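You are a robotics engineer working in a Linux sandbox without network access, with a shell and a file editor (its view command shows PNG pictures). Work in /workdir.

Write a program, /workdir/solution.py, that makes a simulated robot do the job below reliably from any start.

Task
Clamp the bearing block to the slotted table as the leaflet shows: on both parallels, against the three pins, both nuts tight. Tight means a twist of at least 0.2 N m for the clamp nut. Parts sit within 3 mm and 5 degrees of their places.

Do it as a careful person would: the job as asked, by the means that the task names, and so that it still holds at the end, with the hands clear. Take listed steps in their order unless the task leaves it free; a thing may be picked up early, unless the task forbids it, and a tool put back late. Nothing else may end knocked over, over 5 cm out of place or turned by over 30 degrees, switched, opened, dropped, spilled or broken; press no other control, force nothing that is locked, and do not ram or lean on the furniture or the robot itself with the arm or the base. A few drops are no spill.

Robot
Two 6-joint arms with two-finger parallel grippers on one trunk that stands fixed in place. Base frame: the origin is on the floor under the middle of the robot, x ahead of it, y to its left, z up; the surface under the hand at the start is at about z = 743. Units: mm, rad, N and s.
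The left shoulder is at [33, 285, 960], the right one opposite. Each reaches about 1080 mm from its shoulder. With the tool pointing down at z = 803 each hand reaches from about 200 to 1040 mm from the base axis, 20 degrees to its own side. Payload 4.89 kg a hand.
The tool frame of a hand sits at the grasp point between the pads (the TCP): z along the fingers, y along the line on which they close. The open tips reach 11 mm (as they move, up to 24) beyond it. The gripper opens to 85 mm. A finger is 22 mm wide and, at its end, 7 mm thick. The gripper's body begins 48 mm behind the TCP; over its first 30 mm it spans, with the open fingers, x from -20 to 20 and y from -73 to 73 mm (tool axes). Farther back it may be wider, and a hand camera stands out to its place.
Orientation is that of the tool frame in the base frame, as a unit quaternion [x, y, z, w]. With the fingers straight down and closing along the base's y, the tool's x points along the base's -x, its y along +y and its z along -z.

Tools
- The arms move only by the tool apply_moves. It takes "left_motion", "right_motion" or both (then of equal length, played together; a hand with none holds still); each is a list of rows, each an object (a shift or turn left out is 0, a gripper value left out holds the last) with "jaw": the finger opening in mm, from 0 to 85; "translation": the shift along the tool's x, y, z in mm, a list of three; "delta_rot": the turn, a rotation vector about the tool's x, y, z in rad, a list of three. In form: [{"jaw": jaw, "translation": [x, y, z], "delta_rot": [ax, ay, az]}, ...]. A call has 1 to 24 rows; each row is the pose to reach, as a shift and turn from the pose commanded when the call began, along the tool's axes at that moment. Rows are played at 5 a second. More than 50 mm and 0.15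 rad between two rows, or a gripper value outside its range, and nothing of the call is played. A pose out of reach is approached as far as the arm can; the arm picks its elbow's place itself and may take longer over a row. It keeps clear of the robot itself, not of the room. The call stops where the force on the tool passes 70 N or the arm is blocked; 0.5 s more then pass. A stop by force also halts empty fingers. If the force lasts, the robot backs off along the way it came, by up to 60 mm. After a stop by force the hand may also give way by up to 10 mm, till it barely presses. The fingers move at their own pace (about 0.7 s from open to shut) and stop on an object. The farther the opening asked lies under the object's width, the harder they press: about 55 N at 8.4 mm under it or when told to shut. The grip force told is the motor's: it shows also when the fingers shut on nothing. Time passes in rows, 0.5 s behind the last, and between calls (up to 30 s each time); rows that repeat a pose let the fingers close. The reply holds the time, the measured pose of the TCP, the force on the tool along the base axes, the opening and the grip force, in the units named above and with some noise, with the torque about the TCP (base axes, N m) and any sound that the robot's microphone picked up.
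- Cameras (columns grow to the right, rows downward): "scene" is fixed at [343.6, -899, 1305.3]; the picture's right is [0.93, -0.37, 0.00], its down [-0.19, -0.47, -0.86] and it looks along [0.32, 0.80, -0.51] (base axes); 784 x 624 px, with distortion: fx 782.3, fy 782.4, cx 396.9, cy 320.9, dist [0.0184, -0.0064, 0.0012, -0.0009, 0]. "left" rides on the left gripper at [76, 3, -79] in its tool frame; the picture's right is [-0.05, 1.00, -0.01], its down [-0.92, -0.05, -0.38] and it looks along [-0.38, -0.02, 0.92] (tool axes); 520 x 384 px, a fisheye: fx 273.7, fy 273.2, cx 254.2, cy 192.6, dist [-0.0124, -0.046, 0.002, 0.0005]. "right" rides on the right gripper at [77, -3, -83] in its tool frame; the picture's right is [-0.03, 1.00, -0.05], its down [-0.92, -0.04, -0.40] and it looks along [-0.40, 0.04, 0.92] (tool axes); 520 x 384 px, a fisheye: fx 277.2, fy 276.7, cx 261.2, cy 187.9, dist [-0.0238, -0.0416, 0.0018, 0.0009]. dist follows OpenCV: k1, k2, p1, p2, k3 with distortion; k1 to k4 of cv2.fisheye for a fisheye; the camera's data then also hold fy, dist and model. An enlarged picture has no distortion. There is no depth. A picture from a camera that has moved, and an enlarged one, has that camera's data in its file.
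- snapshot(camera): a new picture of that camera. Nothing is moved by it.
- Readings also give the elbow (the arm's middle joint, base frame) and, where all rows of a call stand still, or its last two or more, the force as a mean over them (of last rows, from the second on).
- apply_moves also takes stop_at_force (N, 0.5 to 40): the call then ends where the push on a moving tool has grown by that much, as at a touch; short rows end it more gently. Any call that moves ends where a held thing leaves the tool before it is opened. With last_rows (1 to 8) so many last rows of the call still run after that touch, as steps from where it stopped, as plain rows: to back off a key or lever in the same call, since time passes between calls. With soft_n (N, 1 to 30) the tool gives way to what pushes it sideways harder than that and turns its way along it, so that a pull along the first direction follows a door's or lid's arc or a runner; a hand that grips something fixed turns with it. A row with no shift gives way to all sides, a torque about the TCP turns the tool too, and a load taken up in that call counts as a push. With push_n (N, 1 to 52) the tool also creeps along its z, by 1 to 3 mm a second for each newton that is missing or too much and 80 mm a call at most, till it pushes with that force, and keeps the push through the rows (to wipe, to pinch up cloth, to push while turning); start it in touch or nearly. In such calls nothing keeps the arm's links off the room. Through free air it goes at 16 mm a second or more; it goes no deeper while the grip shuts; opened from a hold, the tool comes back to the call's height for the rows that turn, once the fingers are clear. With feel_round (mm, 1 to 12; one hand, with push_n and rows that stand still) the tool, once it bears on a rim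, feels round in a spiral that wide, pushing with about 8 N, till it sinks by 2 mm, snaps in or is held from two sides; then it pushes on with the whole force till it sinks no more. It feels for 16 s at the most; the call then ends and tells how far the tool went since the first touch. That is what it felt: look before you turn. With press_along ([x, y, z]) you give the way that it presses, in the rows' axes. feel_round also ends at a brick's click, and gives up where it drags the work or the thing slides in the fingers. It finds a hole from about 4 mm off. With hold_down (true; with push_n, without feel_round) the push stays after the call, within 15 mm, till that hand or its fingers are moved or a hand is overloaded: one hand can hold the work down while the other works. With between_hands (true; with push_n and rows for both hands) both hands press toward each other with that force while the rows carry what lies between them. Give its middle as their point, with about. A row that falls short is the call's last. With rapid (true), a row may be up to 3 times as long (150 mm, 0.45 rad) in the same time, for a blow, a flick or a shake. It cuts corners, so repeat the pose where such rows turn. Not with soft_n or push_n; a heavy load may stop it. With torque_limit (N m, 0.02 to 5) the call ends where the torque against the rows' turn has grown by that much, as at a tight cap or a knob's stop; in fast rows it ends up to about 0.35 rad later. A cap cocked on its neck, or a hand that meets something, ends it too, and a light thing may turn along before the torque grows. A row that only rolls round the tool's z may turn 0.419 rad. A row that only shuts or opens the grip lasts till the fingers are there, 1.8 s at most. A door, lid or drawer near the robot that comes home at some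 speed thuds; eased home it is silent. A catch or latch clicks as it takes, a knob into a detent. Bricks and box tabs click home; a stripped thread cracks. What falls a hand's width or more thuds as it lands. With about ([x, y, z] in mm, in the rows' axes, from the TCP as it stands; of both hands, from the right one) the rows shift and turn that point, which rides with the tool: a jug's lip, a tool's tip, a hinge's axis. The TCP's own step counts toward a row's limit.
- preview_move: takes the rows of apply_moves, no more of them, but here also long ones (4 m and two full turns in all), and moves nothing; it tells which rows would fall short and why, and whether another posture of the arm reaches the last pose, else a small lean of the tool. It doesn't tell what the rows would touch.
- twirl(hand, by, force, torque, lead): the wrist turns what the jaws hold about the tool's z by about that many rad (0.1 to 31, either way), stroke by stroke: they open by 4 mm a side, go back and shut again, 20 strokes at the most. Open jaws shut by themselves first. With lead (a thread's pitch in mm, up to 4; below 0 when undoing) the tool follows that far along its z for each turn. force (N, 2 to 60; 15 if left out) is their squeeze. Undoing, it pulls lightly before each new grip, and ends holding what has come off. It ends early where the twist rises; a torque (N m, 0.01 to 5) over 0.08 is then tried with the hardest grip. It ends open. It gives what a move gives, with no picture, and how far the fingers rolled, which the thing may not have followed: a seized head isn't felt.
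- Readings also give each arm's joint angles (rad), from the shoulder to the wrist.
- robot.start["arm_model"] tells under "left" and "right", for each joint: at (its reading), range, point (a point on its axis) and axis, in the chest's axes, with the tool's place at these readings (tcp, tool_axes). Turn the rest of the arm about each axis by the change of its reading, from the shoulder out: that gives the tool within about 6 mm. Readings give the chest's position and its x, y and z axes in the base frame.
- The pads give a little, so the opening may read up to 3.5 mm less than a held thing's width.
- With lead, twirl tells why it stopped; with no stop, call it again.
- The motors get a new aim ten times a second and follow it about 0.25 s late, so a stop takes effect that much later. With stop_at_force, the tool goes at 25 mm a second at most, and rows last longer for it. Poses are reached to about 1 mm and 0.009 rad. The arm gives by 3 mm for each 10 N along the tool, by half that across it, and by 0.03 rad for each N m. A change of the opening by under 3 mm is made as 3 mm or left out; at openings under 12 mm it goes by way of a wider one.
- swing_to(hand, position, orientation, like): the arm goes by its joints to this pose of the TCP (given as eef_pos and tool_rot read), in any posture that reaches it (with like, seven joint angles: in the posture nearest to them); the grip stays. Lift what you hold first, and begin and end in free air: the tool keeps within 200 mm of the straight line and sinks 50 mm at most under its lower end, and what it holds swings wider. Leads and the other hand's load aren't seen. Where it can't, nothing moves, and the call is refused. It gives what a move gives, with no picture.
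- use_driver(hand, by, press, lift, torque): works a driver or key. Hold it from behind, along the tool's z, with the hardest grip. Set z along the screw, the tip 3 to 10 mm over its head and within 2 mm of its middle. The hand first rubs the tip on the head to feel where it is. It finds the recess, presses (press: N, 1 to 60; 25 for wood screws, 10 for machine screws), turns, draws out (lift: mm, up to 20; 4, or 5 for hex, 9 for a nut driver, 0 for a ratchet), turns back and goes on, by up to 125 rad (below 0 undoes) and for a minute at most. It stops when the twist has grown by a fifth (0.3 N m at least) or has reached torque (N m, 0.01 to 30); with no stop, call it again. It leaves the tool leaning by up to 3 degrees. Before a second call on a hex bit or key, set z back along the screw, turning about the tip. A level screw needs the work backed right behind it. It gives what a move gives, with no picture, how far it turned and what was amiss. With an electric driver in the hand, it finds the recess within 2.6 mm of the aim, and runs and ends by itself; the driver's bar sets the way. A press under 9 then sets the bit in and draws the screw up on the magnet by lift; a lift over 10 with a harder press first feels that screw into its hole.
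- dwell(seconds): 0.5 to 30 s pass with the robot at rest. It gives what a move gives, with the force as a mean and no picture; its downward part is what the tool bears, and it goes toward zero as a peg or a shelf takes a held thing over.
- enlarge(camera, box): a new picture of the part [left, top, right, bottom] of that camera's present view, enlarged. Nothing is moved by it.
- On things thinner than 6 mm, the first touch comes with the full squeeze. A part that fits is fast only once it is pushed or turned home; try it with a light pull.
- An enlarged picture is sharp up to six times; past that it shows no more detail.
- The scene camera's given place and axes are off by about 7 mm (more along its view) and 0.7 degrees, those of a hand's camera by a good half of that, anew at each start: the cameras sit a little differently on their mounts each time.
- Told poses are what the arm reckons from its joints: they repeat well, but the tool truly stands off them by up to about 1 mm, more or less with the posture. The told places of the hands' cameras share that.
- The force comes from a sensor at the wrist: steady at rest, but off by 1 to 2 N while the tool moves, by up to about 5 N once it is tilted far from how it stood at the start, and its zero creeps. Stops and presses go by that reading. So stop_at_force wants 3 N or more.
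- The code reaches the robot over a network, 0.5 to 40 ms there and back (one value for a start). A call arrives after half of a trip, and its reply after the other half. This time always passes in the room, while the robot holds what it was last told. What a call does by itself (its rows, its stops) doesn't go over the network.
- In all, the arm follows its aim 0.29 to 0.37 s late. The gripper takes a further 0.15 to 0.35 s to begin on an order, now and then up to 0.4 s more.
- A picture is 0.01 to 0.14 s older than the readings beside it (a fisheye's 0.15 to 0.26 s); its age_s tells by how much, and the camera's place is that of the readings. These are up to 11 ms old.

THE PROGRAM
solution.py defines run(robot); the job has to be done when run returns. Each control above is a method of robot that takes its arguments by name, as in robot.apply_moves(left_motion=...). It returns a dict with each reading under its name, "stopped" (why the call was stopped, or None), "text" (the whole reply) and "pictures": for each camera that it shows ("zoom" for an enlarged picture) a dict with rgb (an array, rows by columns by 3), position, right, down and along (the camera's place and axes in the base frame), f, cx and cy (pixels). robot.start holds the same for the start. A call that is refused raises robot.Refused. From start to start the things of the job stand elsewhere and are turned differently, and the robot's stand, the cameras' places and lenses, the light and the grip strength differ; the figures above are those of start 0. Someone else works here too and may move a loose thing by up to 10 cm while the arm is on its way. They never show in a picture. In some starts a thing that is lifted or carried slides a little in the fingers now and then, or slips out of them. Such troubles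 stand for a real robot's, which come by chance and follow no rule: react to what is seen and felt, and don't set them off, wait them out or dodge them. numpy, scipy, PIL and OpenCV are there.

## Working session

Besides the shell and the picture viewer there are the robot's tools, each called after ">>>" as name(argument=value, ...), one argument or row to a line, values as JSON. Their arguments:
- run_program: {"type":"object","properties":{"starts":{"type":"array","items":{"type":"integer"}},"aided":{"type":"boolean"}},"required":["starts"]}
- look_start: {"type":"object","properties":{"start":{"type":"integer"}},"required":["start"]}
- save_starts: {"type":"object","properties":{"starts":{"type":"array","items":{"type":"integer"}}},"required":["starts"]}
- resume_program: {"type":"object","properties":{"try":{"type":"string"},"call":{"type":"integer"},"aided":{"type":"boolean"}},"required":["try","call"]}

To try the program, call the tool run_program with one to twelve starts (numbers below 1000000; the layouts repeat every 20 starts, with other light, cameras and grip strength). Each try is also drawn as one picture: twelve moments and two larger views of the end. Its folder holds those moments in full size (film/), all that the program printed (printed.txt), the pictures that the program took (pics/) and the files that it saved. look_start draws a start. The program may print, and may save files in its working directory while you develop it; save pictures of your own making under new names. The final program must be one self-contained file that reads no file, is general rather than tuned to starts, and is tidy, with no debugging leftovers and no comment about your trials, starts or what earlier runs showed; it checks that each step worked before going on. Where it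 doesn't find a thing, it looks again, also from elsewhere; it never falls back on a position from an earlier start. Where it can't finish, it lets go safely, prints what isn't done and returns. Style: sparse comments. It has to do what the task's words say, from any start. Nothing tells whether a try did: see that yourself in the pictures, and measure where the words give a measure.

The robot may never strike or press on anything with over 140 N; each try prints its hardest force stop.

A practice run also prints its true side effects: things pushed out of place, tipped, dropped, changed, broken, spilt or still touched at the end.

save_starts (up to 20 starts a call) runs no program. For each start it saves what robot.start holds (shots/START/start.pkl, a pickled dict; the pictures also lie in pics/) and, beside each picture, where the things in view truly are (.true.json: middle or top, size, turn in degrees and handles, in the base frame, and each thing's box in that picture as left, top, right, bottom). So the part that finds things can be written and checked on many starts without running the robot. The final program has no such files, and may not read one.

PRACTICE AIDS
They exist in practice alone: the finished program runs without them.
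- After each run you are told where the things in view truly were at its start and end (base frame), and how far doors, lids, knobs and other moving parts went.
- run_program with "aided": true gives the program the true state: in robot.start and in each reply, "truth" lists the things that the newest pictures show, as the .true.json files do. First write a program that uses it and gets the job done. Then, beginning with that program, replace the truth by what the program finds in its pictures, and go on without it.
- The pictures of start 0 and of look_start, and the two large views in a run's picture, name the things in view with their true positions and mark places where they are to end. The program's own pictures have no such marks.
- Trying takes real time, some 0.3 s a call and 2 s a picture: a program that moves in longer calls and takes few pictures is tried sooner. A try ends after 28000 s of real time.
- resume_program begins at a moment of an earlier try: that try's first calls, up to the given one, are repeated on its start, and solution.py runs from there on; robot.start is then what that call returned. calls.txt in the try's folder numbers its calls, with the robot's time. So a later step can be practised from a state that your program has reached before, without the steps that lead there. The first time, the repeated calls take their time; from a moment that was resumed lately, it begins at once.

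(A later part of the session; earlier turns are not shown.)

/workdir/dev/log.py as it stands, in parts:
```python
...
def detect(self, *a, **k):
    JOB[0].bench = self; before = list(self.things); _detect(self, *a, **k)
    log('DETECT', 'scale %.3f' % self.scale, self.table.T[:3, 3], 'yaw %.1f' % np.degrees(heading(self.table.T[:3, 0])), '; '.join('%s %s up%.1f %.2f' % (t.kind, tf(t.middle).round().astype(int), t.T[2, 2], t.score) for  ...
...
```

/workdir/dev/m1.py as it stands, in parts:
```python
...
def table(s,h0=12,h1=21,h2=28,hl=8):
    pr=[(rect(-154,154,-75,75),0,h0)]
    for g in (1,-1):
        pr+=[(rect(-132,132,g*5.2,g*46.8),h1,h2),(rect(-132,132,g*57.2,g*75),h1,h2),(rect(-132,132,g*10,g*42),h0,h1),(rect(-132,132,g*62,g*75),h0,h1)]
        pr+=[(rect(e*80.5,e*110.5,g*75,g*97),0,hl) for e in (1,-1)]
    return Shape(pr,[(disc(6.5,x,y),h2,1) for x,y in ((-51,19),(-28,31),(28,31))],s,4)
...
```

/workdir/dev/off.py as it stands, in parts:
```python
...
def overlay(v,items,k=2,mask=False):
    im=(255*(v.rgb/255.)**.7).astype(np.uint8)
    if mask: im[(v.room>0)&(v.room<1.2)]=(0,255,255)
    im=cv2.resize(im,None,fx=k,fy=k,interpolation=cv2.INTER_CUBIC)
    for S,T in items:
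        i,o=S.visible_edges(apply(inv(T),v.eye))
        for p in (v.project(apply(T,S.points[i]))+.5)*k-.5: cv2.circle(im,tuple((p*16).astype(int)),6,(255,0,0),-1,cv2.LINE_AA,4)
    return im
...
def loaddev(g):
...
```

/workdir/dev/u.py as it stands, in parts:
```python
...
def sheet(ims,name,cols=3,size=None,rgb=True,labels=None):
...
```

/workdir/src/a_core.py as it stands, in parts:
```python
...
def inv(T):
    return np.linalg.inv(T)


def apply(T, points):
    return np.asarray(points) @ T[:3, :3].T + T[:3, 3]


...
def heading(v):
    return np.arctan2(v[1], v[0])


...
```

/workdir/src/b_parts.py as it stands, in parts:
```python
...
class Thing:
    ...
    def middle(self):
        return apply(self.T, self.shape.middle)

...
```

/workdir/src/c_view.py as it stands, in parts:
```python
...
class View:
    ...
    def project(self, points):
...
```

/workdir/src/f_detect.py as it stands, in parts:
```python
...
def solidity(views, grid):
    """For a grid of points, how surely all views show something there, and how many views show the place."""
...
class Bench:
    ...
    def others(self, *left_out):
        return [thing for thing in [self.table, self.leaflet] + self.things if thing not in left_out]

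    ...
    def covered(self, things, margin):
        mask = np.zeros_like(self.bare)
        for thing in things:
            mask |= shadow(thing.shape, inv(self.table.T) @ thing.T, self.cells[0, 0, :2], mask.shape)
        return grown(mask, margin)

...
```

View /workdir/v/a.png

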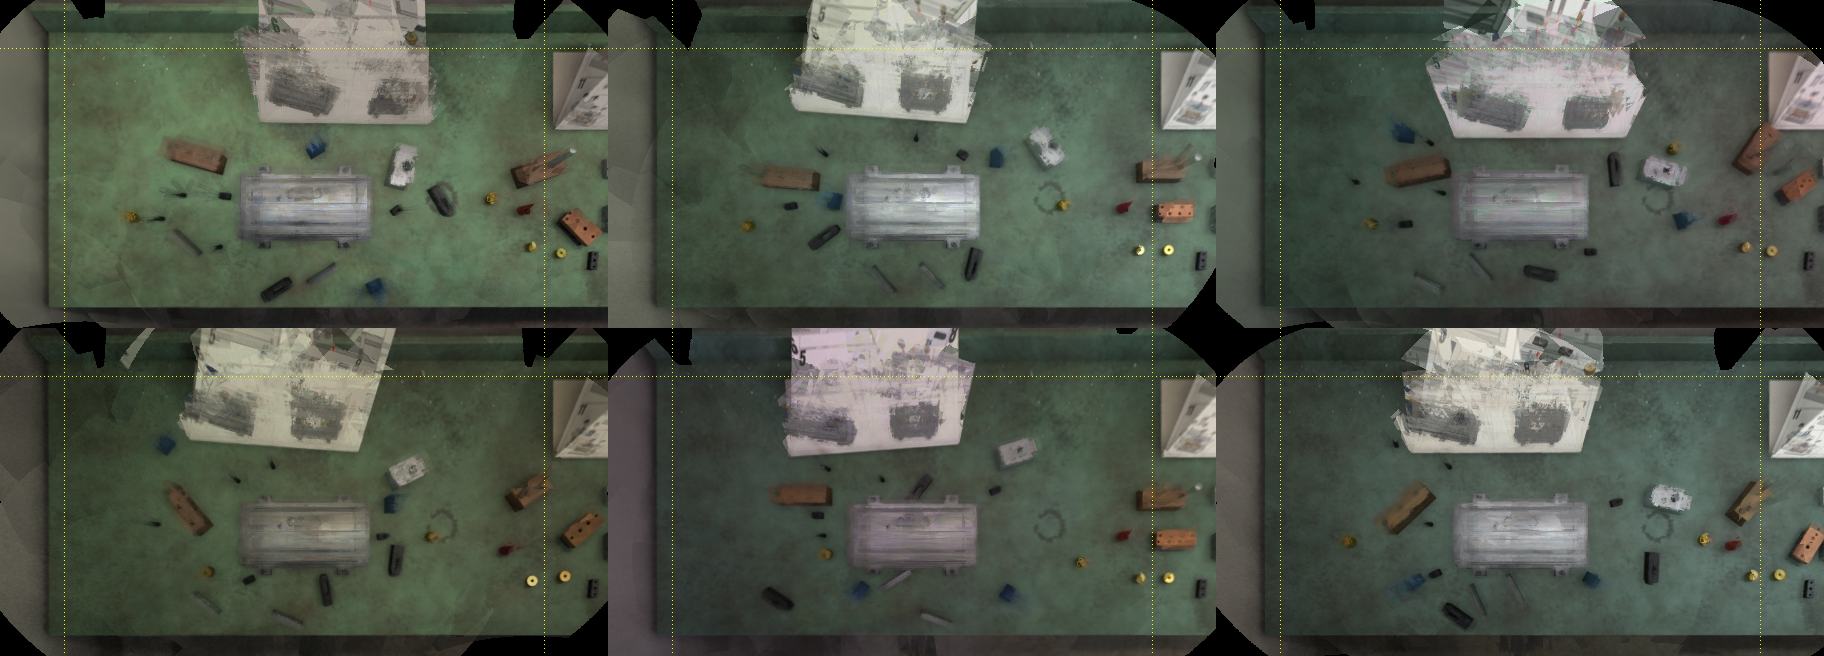

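```bash
cd /workdir
cat > dev/t7.py <<'EOF'
exec(open('dev/off.py').read())
arms,V,B,d=loaddev('008_start12')
V=V[-5:]
_f=fitted
def fitted(*a,**k):
    r=_f(*a,**k); print(r.kind,round(r.score,2),apply(inv(B.table.T),r.middle),len(a[0])); return r
B.detect(V,apply(B.table.T,(249,150,0)),140)
g=apply(B.table.T,B.cells); s,c=solidity(V,g+4*Z)
sheet([(255*v.odd).astype(np.uint8) for v in V]+[np.dstack([255*s,40*c,255*B.covered(B.others(),4)]).astype(np.uint8).transpose(1,0,2)[::-1]],'a',3,(420,300))
EOF
python3 -W ignore -m dev.t7
```

```text
block 0.28 [259.7  250.6   10.12] 4
dowel block 0.3 [266.09 250.43  11.13] 4
packer 0.08 [284.18 277.41  22.26] 5
packer 0.09 [281.82 273.03  22.26] 5
packer 0.08 [283.13 275.07  22.26] 5
packer 0.11 [283.53 274.02  22.26] 5
parallel 0.35 [259.1  268.24   7.08] 4
packer 0.23 [232.42 235.82  13.79] 5
packer 0.14 [237.7  240.15  13.79] 5
packer 0.3 [232.76 235.53  13.79] 5
packer 0.12 [233.95 239.07  13.79] 5
block 0.1 [257.24 265.77  25.3 ] 4
packer 0.09 [296.28 267.99  13.15] 4
packer 0.09 [297.1  270.9   13.15] 4
packer 0.07 [297.57 269.5   13.15] 4
packer 0.06 [296.42 270.25  13.15] 4
packer 0.1 [298.07 269.75  13.15] 4
packer 0.07 [296.55 271.83  13.15] 4
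packer 0.06 [294.75 270.34  13.15] 4
packer 0.08 [296.84 275.84  13.15] 4
packer 0.14 [229.41 239.71  19.23] 5
packer 0.1 [232.88 239.9   19.23] 5
packer 0.23 [229.27 239.29  19.23] 5
packer 0.15 [229.17 237.97  19.23] 5
strap 0.08 [263.24 272.48  12.14] 4
strap 0.1 [258.12 269.8   12.14] 4
parallel 0.26 [259.6  268.49   6.07] 4
packer 0.53 [211.56  72.93  22.26] 3
packer 0.1 [211.6   75.03  22.26] 3
packer 0.87 [211.42  73.67  22.26] 3
packer 0.09 [211.81  74.7   22.26] 3
packer 0.38 [211.67  75.82  19.23] 3
packer 0.16 [210.71  77.49  19.23] 3
packer 0.42 [211.29  78.99  19.23] 3
packer 0.15 [212.86  79.13  19.23] 3
packer 0.24 [204.61  75.59  13.15] 3
packer 0.16 [205.05  76.65  13.15] 3
packer 0.22 [206.35  76.14  13.15] 3
packer 0.35 [205.55  76.33  13.15] 3
packer 0.32 [202.17  73.77  13.15] 3
packer 0.38 [205.09  75.91  13.15] 3
packer 0.24 [200.44  75.43  13.15] 3
packer 0.27 [205.43  76.33  13.15] 3
packer 0.41 [211.5   80.98  13.79] 3
packer 0.21 [208.36  80.81  13.79] 3
packer 0.54 [211.59  81.66  13.79] 3
packer 0.22 [207.65  80.55  13.79] 3
pin 0.03 [199.68  95.95  20.84] 3
```

View /workdir/v/a.png

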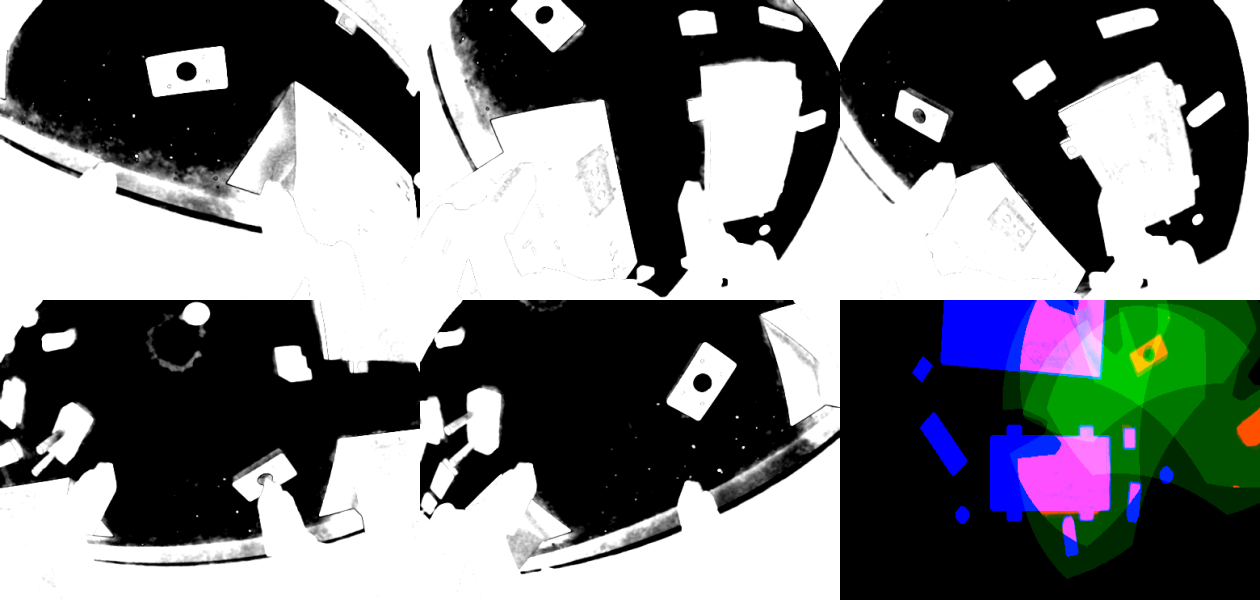

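```bash
cd /workdir && cat > dev/t7.py <<'EOF'
exec(open('dev/off.py').read())
arms,V,B,d=loaddev('008_start12')
V=V[-5:]
_f=fitted; ims=[]
def fitted(*a,**k):
    r=_f(*a,**k)
    if r.kind=='block' and r.T[2,2]>.9:
        for t in (a[1],r): print(round(t.score,2),apply(inv(B.table.T),t.middle),np.degrees(heading(t.T[:3,0])))
        print(apply(inv(B.table.T),(801,-347,751)))
        for v in a[0]:
            c=v.project(r.middle[None])[0]*2; im=overlay(v,[(r.shape,r.T)]); ims.append(cv2.getRectSubPix(im,(300,300),tuple(map(float,c))))
    return r
_b=best_overlap
def best_overlap(p,*a):
    if not ims: ims.append((255*p).astype(np.uint8))
    return _b(p,*a)
B.detect(V,apply(B.table.T,(249,150,0)),140)
sheet(ims,'a',5,(300,300))
EOF
python3 -W ignore -m dev.t7
```

```text
0.0 [262.   252.    10.12] -70.14233312431126
0.28 [259.7  250.6   10.12] -69.26007321833539
[261.17 245.39  10.47]
```

View /workdir/v/a.png

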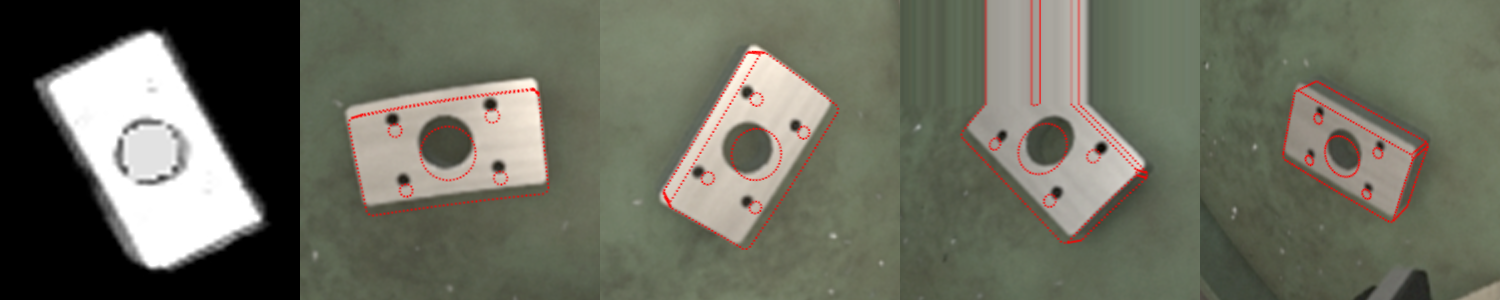

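```bash
cd /workdir && cat > dev/e4.py <<'EOF'

import time
def run(robot):
    np.set_printoptions(suppress=True,precision=2)
    r=robot.start; p0=np.array(r['right_eef_pos']); q=r['right_joint angles'][-1]
    print(list(r.keys())[-8:],q)
    def mv(rows,tag,**k):
        t=time.time(); r=robot.apply_moves(right_motion=rows,**k)
        if tag: print(tag,np.array(r['right_eef_pos'])-p0,'F',np.array(r['right_force']),'M',r['right_torque'][2],'o',r['right_opening'],r['right_grasp_force'],'q',r['right_joint angles'][-1],'t',r['time'],'%.1f'%(time.time()-t),(r['stopped'] or '')[:150])
        return r
    def rows(a,step,lead):
        n=int(abs(a)/step)+1
        return [dict(translation=[0,0,lead*a*i/n/2/np.pi],delta_rot=[0,0,a*i/n]) for i in range(1,n+1)]
    for i in range(10):
        r=mv(rows(2.8 if i==0 else 5.6,.4,1.25),'turn',torque_limit=.12)
        if r['stopped']: break
        mv([dict(jaw=36)],'')
        mv(rows(-5.6,.41,0),'')
        mv([dict(jaw=26)],'shut' if i<1 else '')
    mv([dict(jaw=36)],'open')
    r=mv(rows(-1.5,.41,0),'back')
    mv([dict(jaw=0)],'shut')
    for i in range(7):
        r=mv(rows(.05,.03,0)+rows(.05,.03,0)[-1:]*2,'nip')
        if abs(r['right_torque'][2])>.6: break
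EOF
cat src/a_core.py dev/e4.py > solution.py
```

```text
(no output)
```

>>> resume_program(
  try="008_start19",
  call=289,
)

```text
start 19: the program ran to its end; ended at 583 s after 39 calls; force stops 0; side effects: ts nut is still touched; picture: runs/009_start19/film.png
truly, at the start (base frame, mm): bearing block middle [704.0, -321.0, 748.0], turned -20.0 degrees; stop pin middle [679.0, 184.0, 759.0], turned 141.0 degrees; stop pin middle [835.0, 118.0, 759.0], turned 118.0 degrees; stop pin middle [543.0, 71.0, 759.0], turned 108.0 degrees; tee bolt middle [633.0, 117.0, 772.0], turned -92.0 degrees; ground parallel middle [826.0, -379.0, 745.0], turned -2.0 degrees; stepped packer middle [459.0, 72.0, 760.0], turned -171.0 degrees; slotted strap middle [475.0, -158.0, 744.0], turned 92.0 degrees; tee bolt middle [523.0, -196.0, 772.0], turned -116.0 degrees; ground parallel middle [428.0, -91.0, 745.0], turned 81.0 degrees; stepped packer middle [765.0, -214.0, 760.0], turned -104.0 degrees; slotted strap middle [515.0, 11.0, 744.0], turned 127.0 degrees; clamp nut middle [612.0, 227.0, 745.0], turned 88.0 degrees; clamp nut middle [608.0, -420.0, 745.0], turned -8.0 degrees; dowel block middle [753.0, 202.0, 749.0], turned -88.0 degrees
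truly, at the end (base frame, mm): bearing block middle [637.0, -85.0, 790.0], turned 82.0 degrees; stop pin middle [670.0, -63.0, 772.0], turned 127.0 degrees; stop pin middle [663.0, -118.0, 772.0], turned 127.0 degrees; stop pin middle [661.0, -38.0, 772.0], turned 105.0 degrees; tee bolt middle [644.0, -21.0, 786.0], turned -101.0 degrees; ground parallel middle [651.0, -89.0, 773.0], turned 82.0 degrees; stepped packer middle [650.0, 17.0, 788.0], turned 82.0 degrees; slotted strap middle [625.0, -157.0, 806.0], turned -98.0 degrees; tee bolt middle [626.0, -150.0, 785.0], turned -97.0 degrees; ground parallel middle [620.0, -85.0, 773.0], turned 82.0 degrees; stepped packer middle [622.0, -191.0, 788.0], turned -98.0 degrees; slotted strap middle [645.0, -16.0, 806.0], turned 81.0 degrees; clamp nut middle [612.0, 227.0, 745.0], turned 88.0 degrees; clamp nut middle [644.0, -21.0, 819.0], turned 169.0 degrees; dowel block middle [753.0, 202.0, 749.0], turned -88.0 degrees; leaflet middle [955.0, -139.0, 870.0], turned -98.0 degrees
['right_joint angles', 'right_elbow', "right joints allow a turn about the tool's z of", 'chest position', 'chest axes', 'stopped in row 5 (right hand)', 'pictures', 'arm_model'] -1.035
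turn [-0.1  0.3 -0.4] F [ 0.5  0.8 -0.1] M 0.01 o 27.6 54.3 q 1.759 t 503.6 3.2 
shut [-0.8  1.  -0.6] F [ 0.  -0.4 -1. ] M -0.01 o 28.1 15.8 q -3.061 t 509.5 1.1 
turn [-0.2  1.1 -1.5] F [ 0.9 -0.7 -0.2] M 0.01 o 28.1 15.9 q 2.541 t 512.9 4.5 
turn [-1.3  1.1 -2.4] F [ 1.3 -1.6  0.3] M 0.01 o 28.1 16.1 q 2.541 t 522.8 7.1 
turn [-0.7  0.9 -3.6] F [ 2.  -1.2  0.2] M 0.0 o 27.6 15.7 q 2.541 t 533.4 7.7 
turn [-0.7  1.  -5. ] F [ 1.9 -1.  -1.3] M 0.01 o 28.1 16.0 q 2.543 t 542.9 6.6 
turn [-0.4  1.  -5.8] F [2.  0.5 0.2] M -0.01 o 28.1 16.0 q 2.538 t 553.2 7.9 
turn [-0.6  1.3 -6.3] F [2.3 0.8 2. ] M 0.08 o 27.6 16.0 q 2.541 t 563.0 7.3 
turn [-0.7  2.1 -6.7] F [ 1.2  0.9 -0.3] M -0.09 o 27.6 16.4 q -2.871 t 569.8 2.4 stopped in row 3 (right hand): the torque grew by the amount asked; the commanded pose is now the measured one
open [-0.7  2.1 -6.7] F [-0.6  0.1 -0.5] M -0.01 o 36.0 0.0 q -2.876 t 571.0 1.5 
back [-1.9  3.1 -6.8] F [-0.3  0.5 -1.4] M -0.02 o 36.0 0.0 q -3.06 t 571.8 0.4 
shut [-1.3  2.  -6.6] F [ 0.5 -3.3  0.7] M -0.02 o 28.1 53.6 q -3.058 t 573.2 2.1 
nip [-1.4  2.1 -6.6] F [-0.8 -5.1 -0.7] M 0.08 o 28.1 54.4 q -3.011 t 574.7 3.0 
nip [-1.4  2.2 -6.6] F [-0.1 -4.6 -0.4] M 0.06 o 28.1 53.9 q -2.962 t 576.1 3.4 
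nip [-1.4  2.2 -6.6] F [-0.5 -4.5 -0.8] M 0.07 o 28.1 53.8 q -2.916 t 577.5 4.0 
nip [-1.4  2.3 -6.6] F [-1.6 -5.6  0.4] M 0.15 o 28.1 53.3 q -2.864 t 579.0 4.7 
nip [-1.4  2.4 -6.6] F [-0.7 -7.   1.2] M 0.06 o 28.1 53.7 q -2.81 t 580.4 4.3 
nip [-1.3  2.5 -6.6] F [-0.8 -7.4 -0.1] M 0.05 o 28.1 53.3 q -2.765 t 581.8 4.0 
nip [-1.4  2.5 -6.7] F [ 2.1 -4.4 -0.4] M 0.08 o 28.1 53.7 q -2.712 t 583.2 4.1
```

```bash
cd /workdir && python3 - <<'EOF'
s=open('dev/e4.py').read()
a=s.index('    for i in range(10)')
s=s[:a]+'''    for i in range(6):
        r=mv(rows(3.8 if i==0 else 5.6,.4,1.25),'turn' if i>4 else '',torque_limit=.15)
        if r['stopped']: break
        mv([dict(jaw=36)],'')
        mv(rows(-5.6,.41,0),'')
        mv([dict(jaw=26 if i<5 else 0)],'')
    mv(rows(3.6,.3,1.25),'turn')
    for i in range(10):
        r=mv(rows(.2,.05,1.25),'nip',torque_limit=.7)
        if 'sound' in r['text'] or 'crack' in r['text']: print(r['text'][-200:])
        if abs(r['right_torque'][2])>.9: break
'''
open('dev/e4.py','w').write(s)
EOF
cat src/a_core.py dev/e4.py > solution.py
```

```text
(no output)
```

>>> resume_program(
  try="008_start19",
  call=289,
)

```text
start 19: the program ran to its end; ended at 579 s after 35 calls; force stops 0; side effects: ts nut is still touched; picture: runs/010_start19/film.png
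truly, at the start (base frame, mm): bearing block middle [704.0, -321.0, 748.0], turned -20.0 degrees; stop pin middle [679.0, 184.0, 759.0], turned 141.0 degrees; stop pin middle [835.0, 118.0, 759.0], turned 118.0 degrees; stop pin middle [543.0, 71.0, 759.0], turned 108.0 degrees; tee bolt middle [633.0, 117.0, 772.0], turned -92.0 degrees; ground parallel middle [826.0, -379.0, 745.0], turned -2.0 degrees; stepped packer middle [459.0, 72.0, 760.0], turned -171.0 degrees; slotted strap middle [475.0, -158.0, 744.0], turned 92.0 degrees; tee bolt middle [523.0, -196.0, 772.0], turned -116.0 degrees; ground parallel middle [428.0, -91.0, 745.0], turned 81.0 degrees; stepped packer middle [765.0, -214.0, 760.0], turned -104.0 degrees; slotted strap middle [515.0, 11.0, 744.0], turned 127.0 degrees; clamp nut middle [612.0, 227.0, 745.0], turned 88.0 degrees; clamp nut middle [608.0, -420.0, 745.0], turned -8.0 degrees; dowel block middle [753.0, 202.0, 749.0], turned -88.0 degrees
truly, at the end (base frame, mm): bearing block middle [637.0, -85.0, 790.0], turned 82.0 degrees; stop pin middle [670.0, -63.0, 772.0], turned 127.0 degrees; stop pin middle [663.0, -118.0, 772.0], turned 127.0 degrees; stop pin middle [661.0, -38.0, 772.0], turned 105.0 degrees; tee bolt middle [644.0, -23.0, 786.0], turned -100.0 degrees; ground parallel middle [651.0, -89.0, 773.0], turned 82.0 degrees; stepped packer middle [650.0, 17.0, 788.0], turned 82.0 degrees; slotted strap middle [625.0, -157.0, 806.0], turned -98.0 degrees; tee bolt middle [626.0, -150.0, 785.0], turned -97.0 degrees; ground parallel middle [620.0, -85.0, 773.0], turned 83.0 degrees; stepped packer middle [622.0, -191.0, 788.0], turned -98.0 degrees; slotted strap middle [645.0, -16.0, 806.0], turned 82.0 degrees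; clamp nut middle [612.0, 227.0, 745.0], turned 88.0 degrees; clamp nut middle [644.0, -23.0, 819.0], turned 140.0 degrees; dowel block middle [753.0, 202.0, 749.0], turned -88.0 degrees; leaflet middle [955.0, -139.0, 870.0], turned -98.0 degrees
['right_joint angles', 'right_elbow', "right joints allow a turn about the tool's z of", 'chest position', 'chest axes', 'stopped in row 5 (right hand)', 'pictures', 'arm_model'] -1.035
turn [-0.6  0.1 -5.8] F [0.3 0.1 0.5] M -0.02 o 28.1 16.4 q 2.763 t 553.0 4.5 
turn [-0.3  0.7 -6.5] F [ 1.3  2.3 -0.4] M 0.05 o 27.6 53.9 q 0.763 t 562.7 6.5 
nip [-0.3  0.8 -6.5] F [ 0.7  1.4 -0.5] M 0.04 o 27.6 53.8 q 0.958 t 564.3 4.4 
nip [-0.3  0.8 -6.5] F [ 1.2  2.2 -0.2] M 0.04 o 27.6 54.4 q 1.159 t 566.0 4.2 
nip [-0.3  0.9 -6.5] F [ 4.   3.8 -0.1] M 0.07 o 27.6 53.6 q 1.363 t 567.6 4.4 
nip [-0.4  0.9 -6.6] F [ 2.7  3.1 -0.1] M 0.06 o 27.6 53.6 q 1.557 t 569.2 4.1 
nip [-0.4  0.7 -6.6] F [ 3.3  3.5 -1.6] M 0.1 o 27.6 53.7 q 1.761 t 570.8 4.5 
nip [-0.5  0.7 -6.6] F [ 4.4  3.2 -0.9] M 0.11 o 27.6 53.3 q 1.955 t 572.5 4.7 
nip [-0.6  0.7 -6.6] F [-2.   1.   0.9] M 0.24 o 27.6 53.2 q 2.152 t 574.3 5.6 
nip [-0.6  0.7 -6.7] F [ 1.   0.4 -0.9] M 0.25 o 27.6 54.0 q 2.347 t 575.9 4.7 
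nip [-0.7  0.7 -6.7] F [ 2.  -0.1 -0.3] M 0.51 o 27.6 54.0 q 2.546 t 577.5 4.7 
nip [-0.7  0.7 -6.7] F [ 1.   1.7 -0.5] M 0.65 o 28.1 53.5 q 2.74 t 579.2 4.8
```

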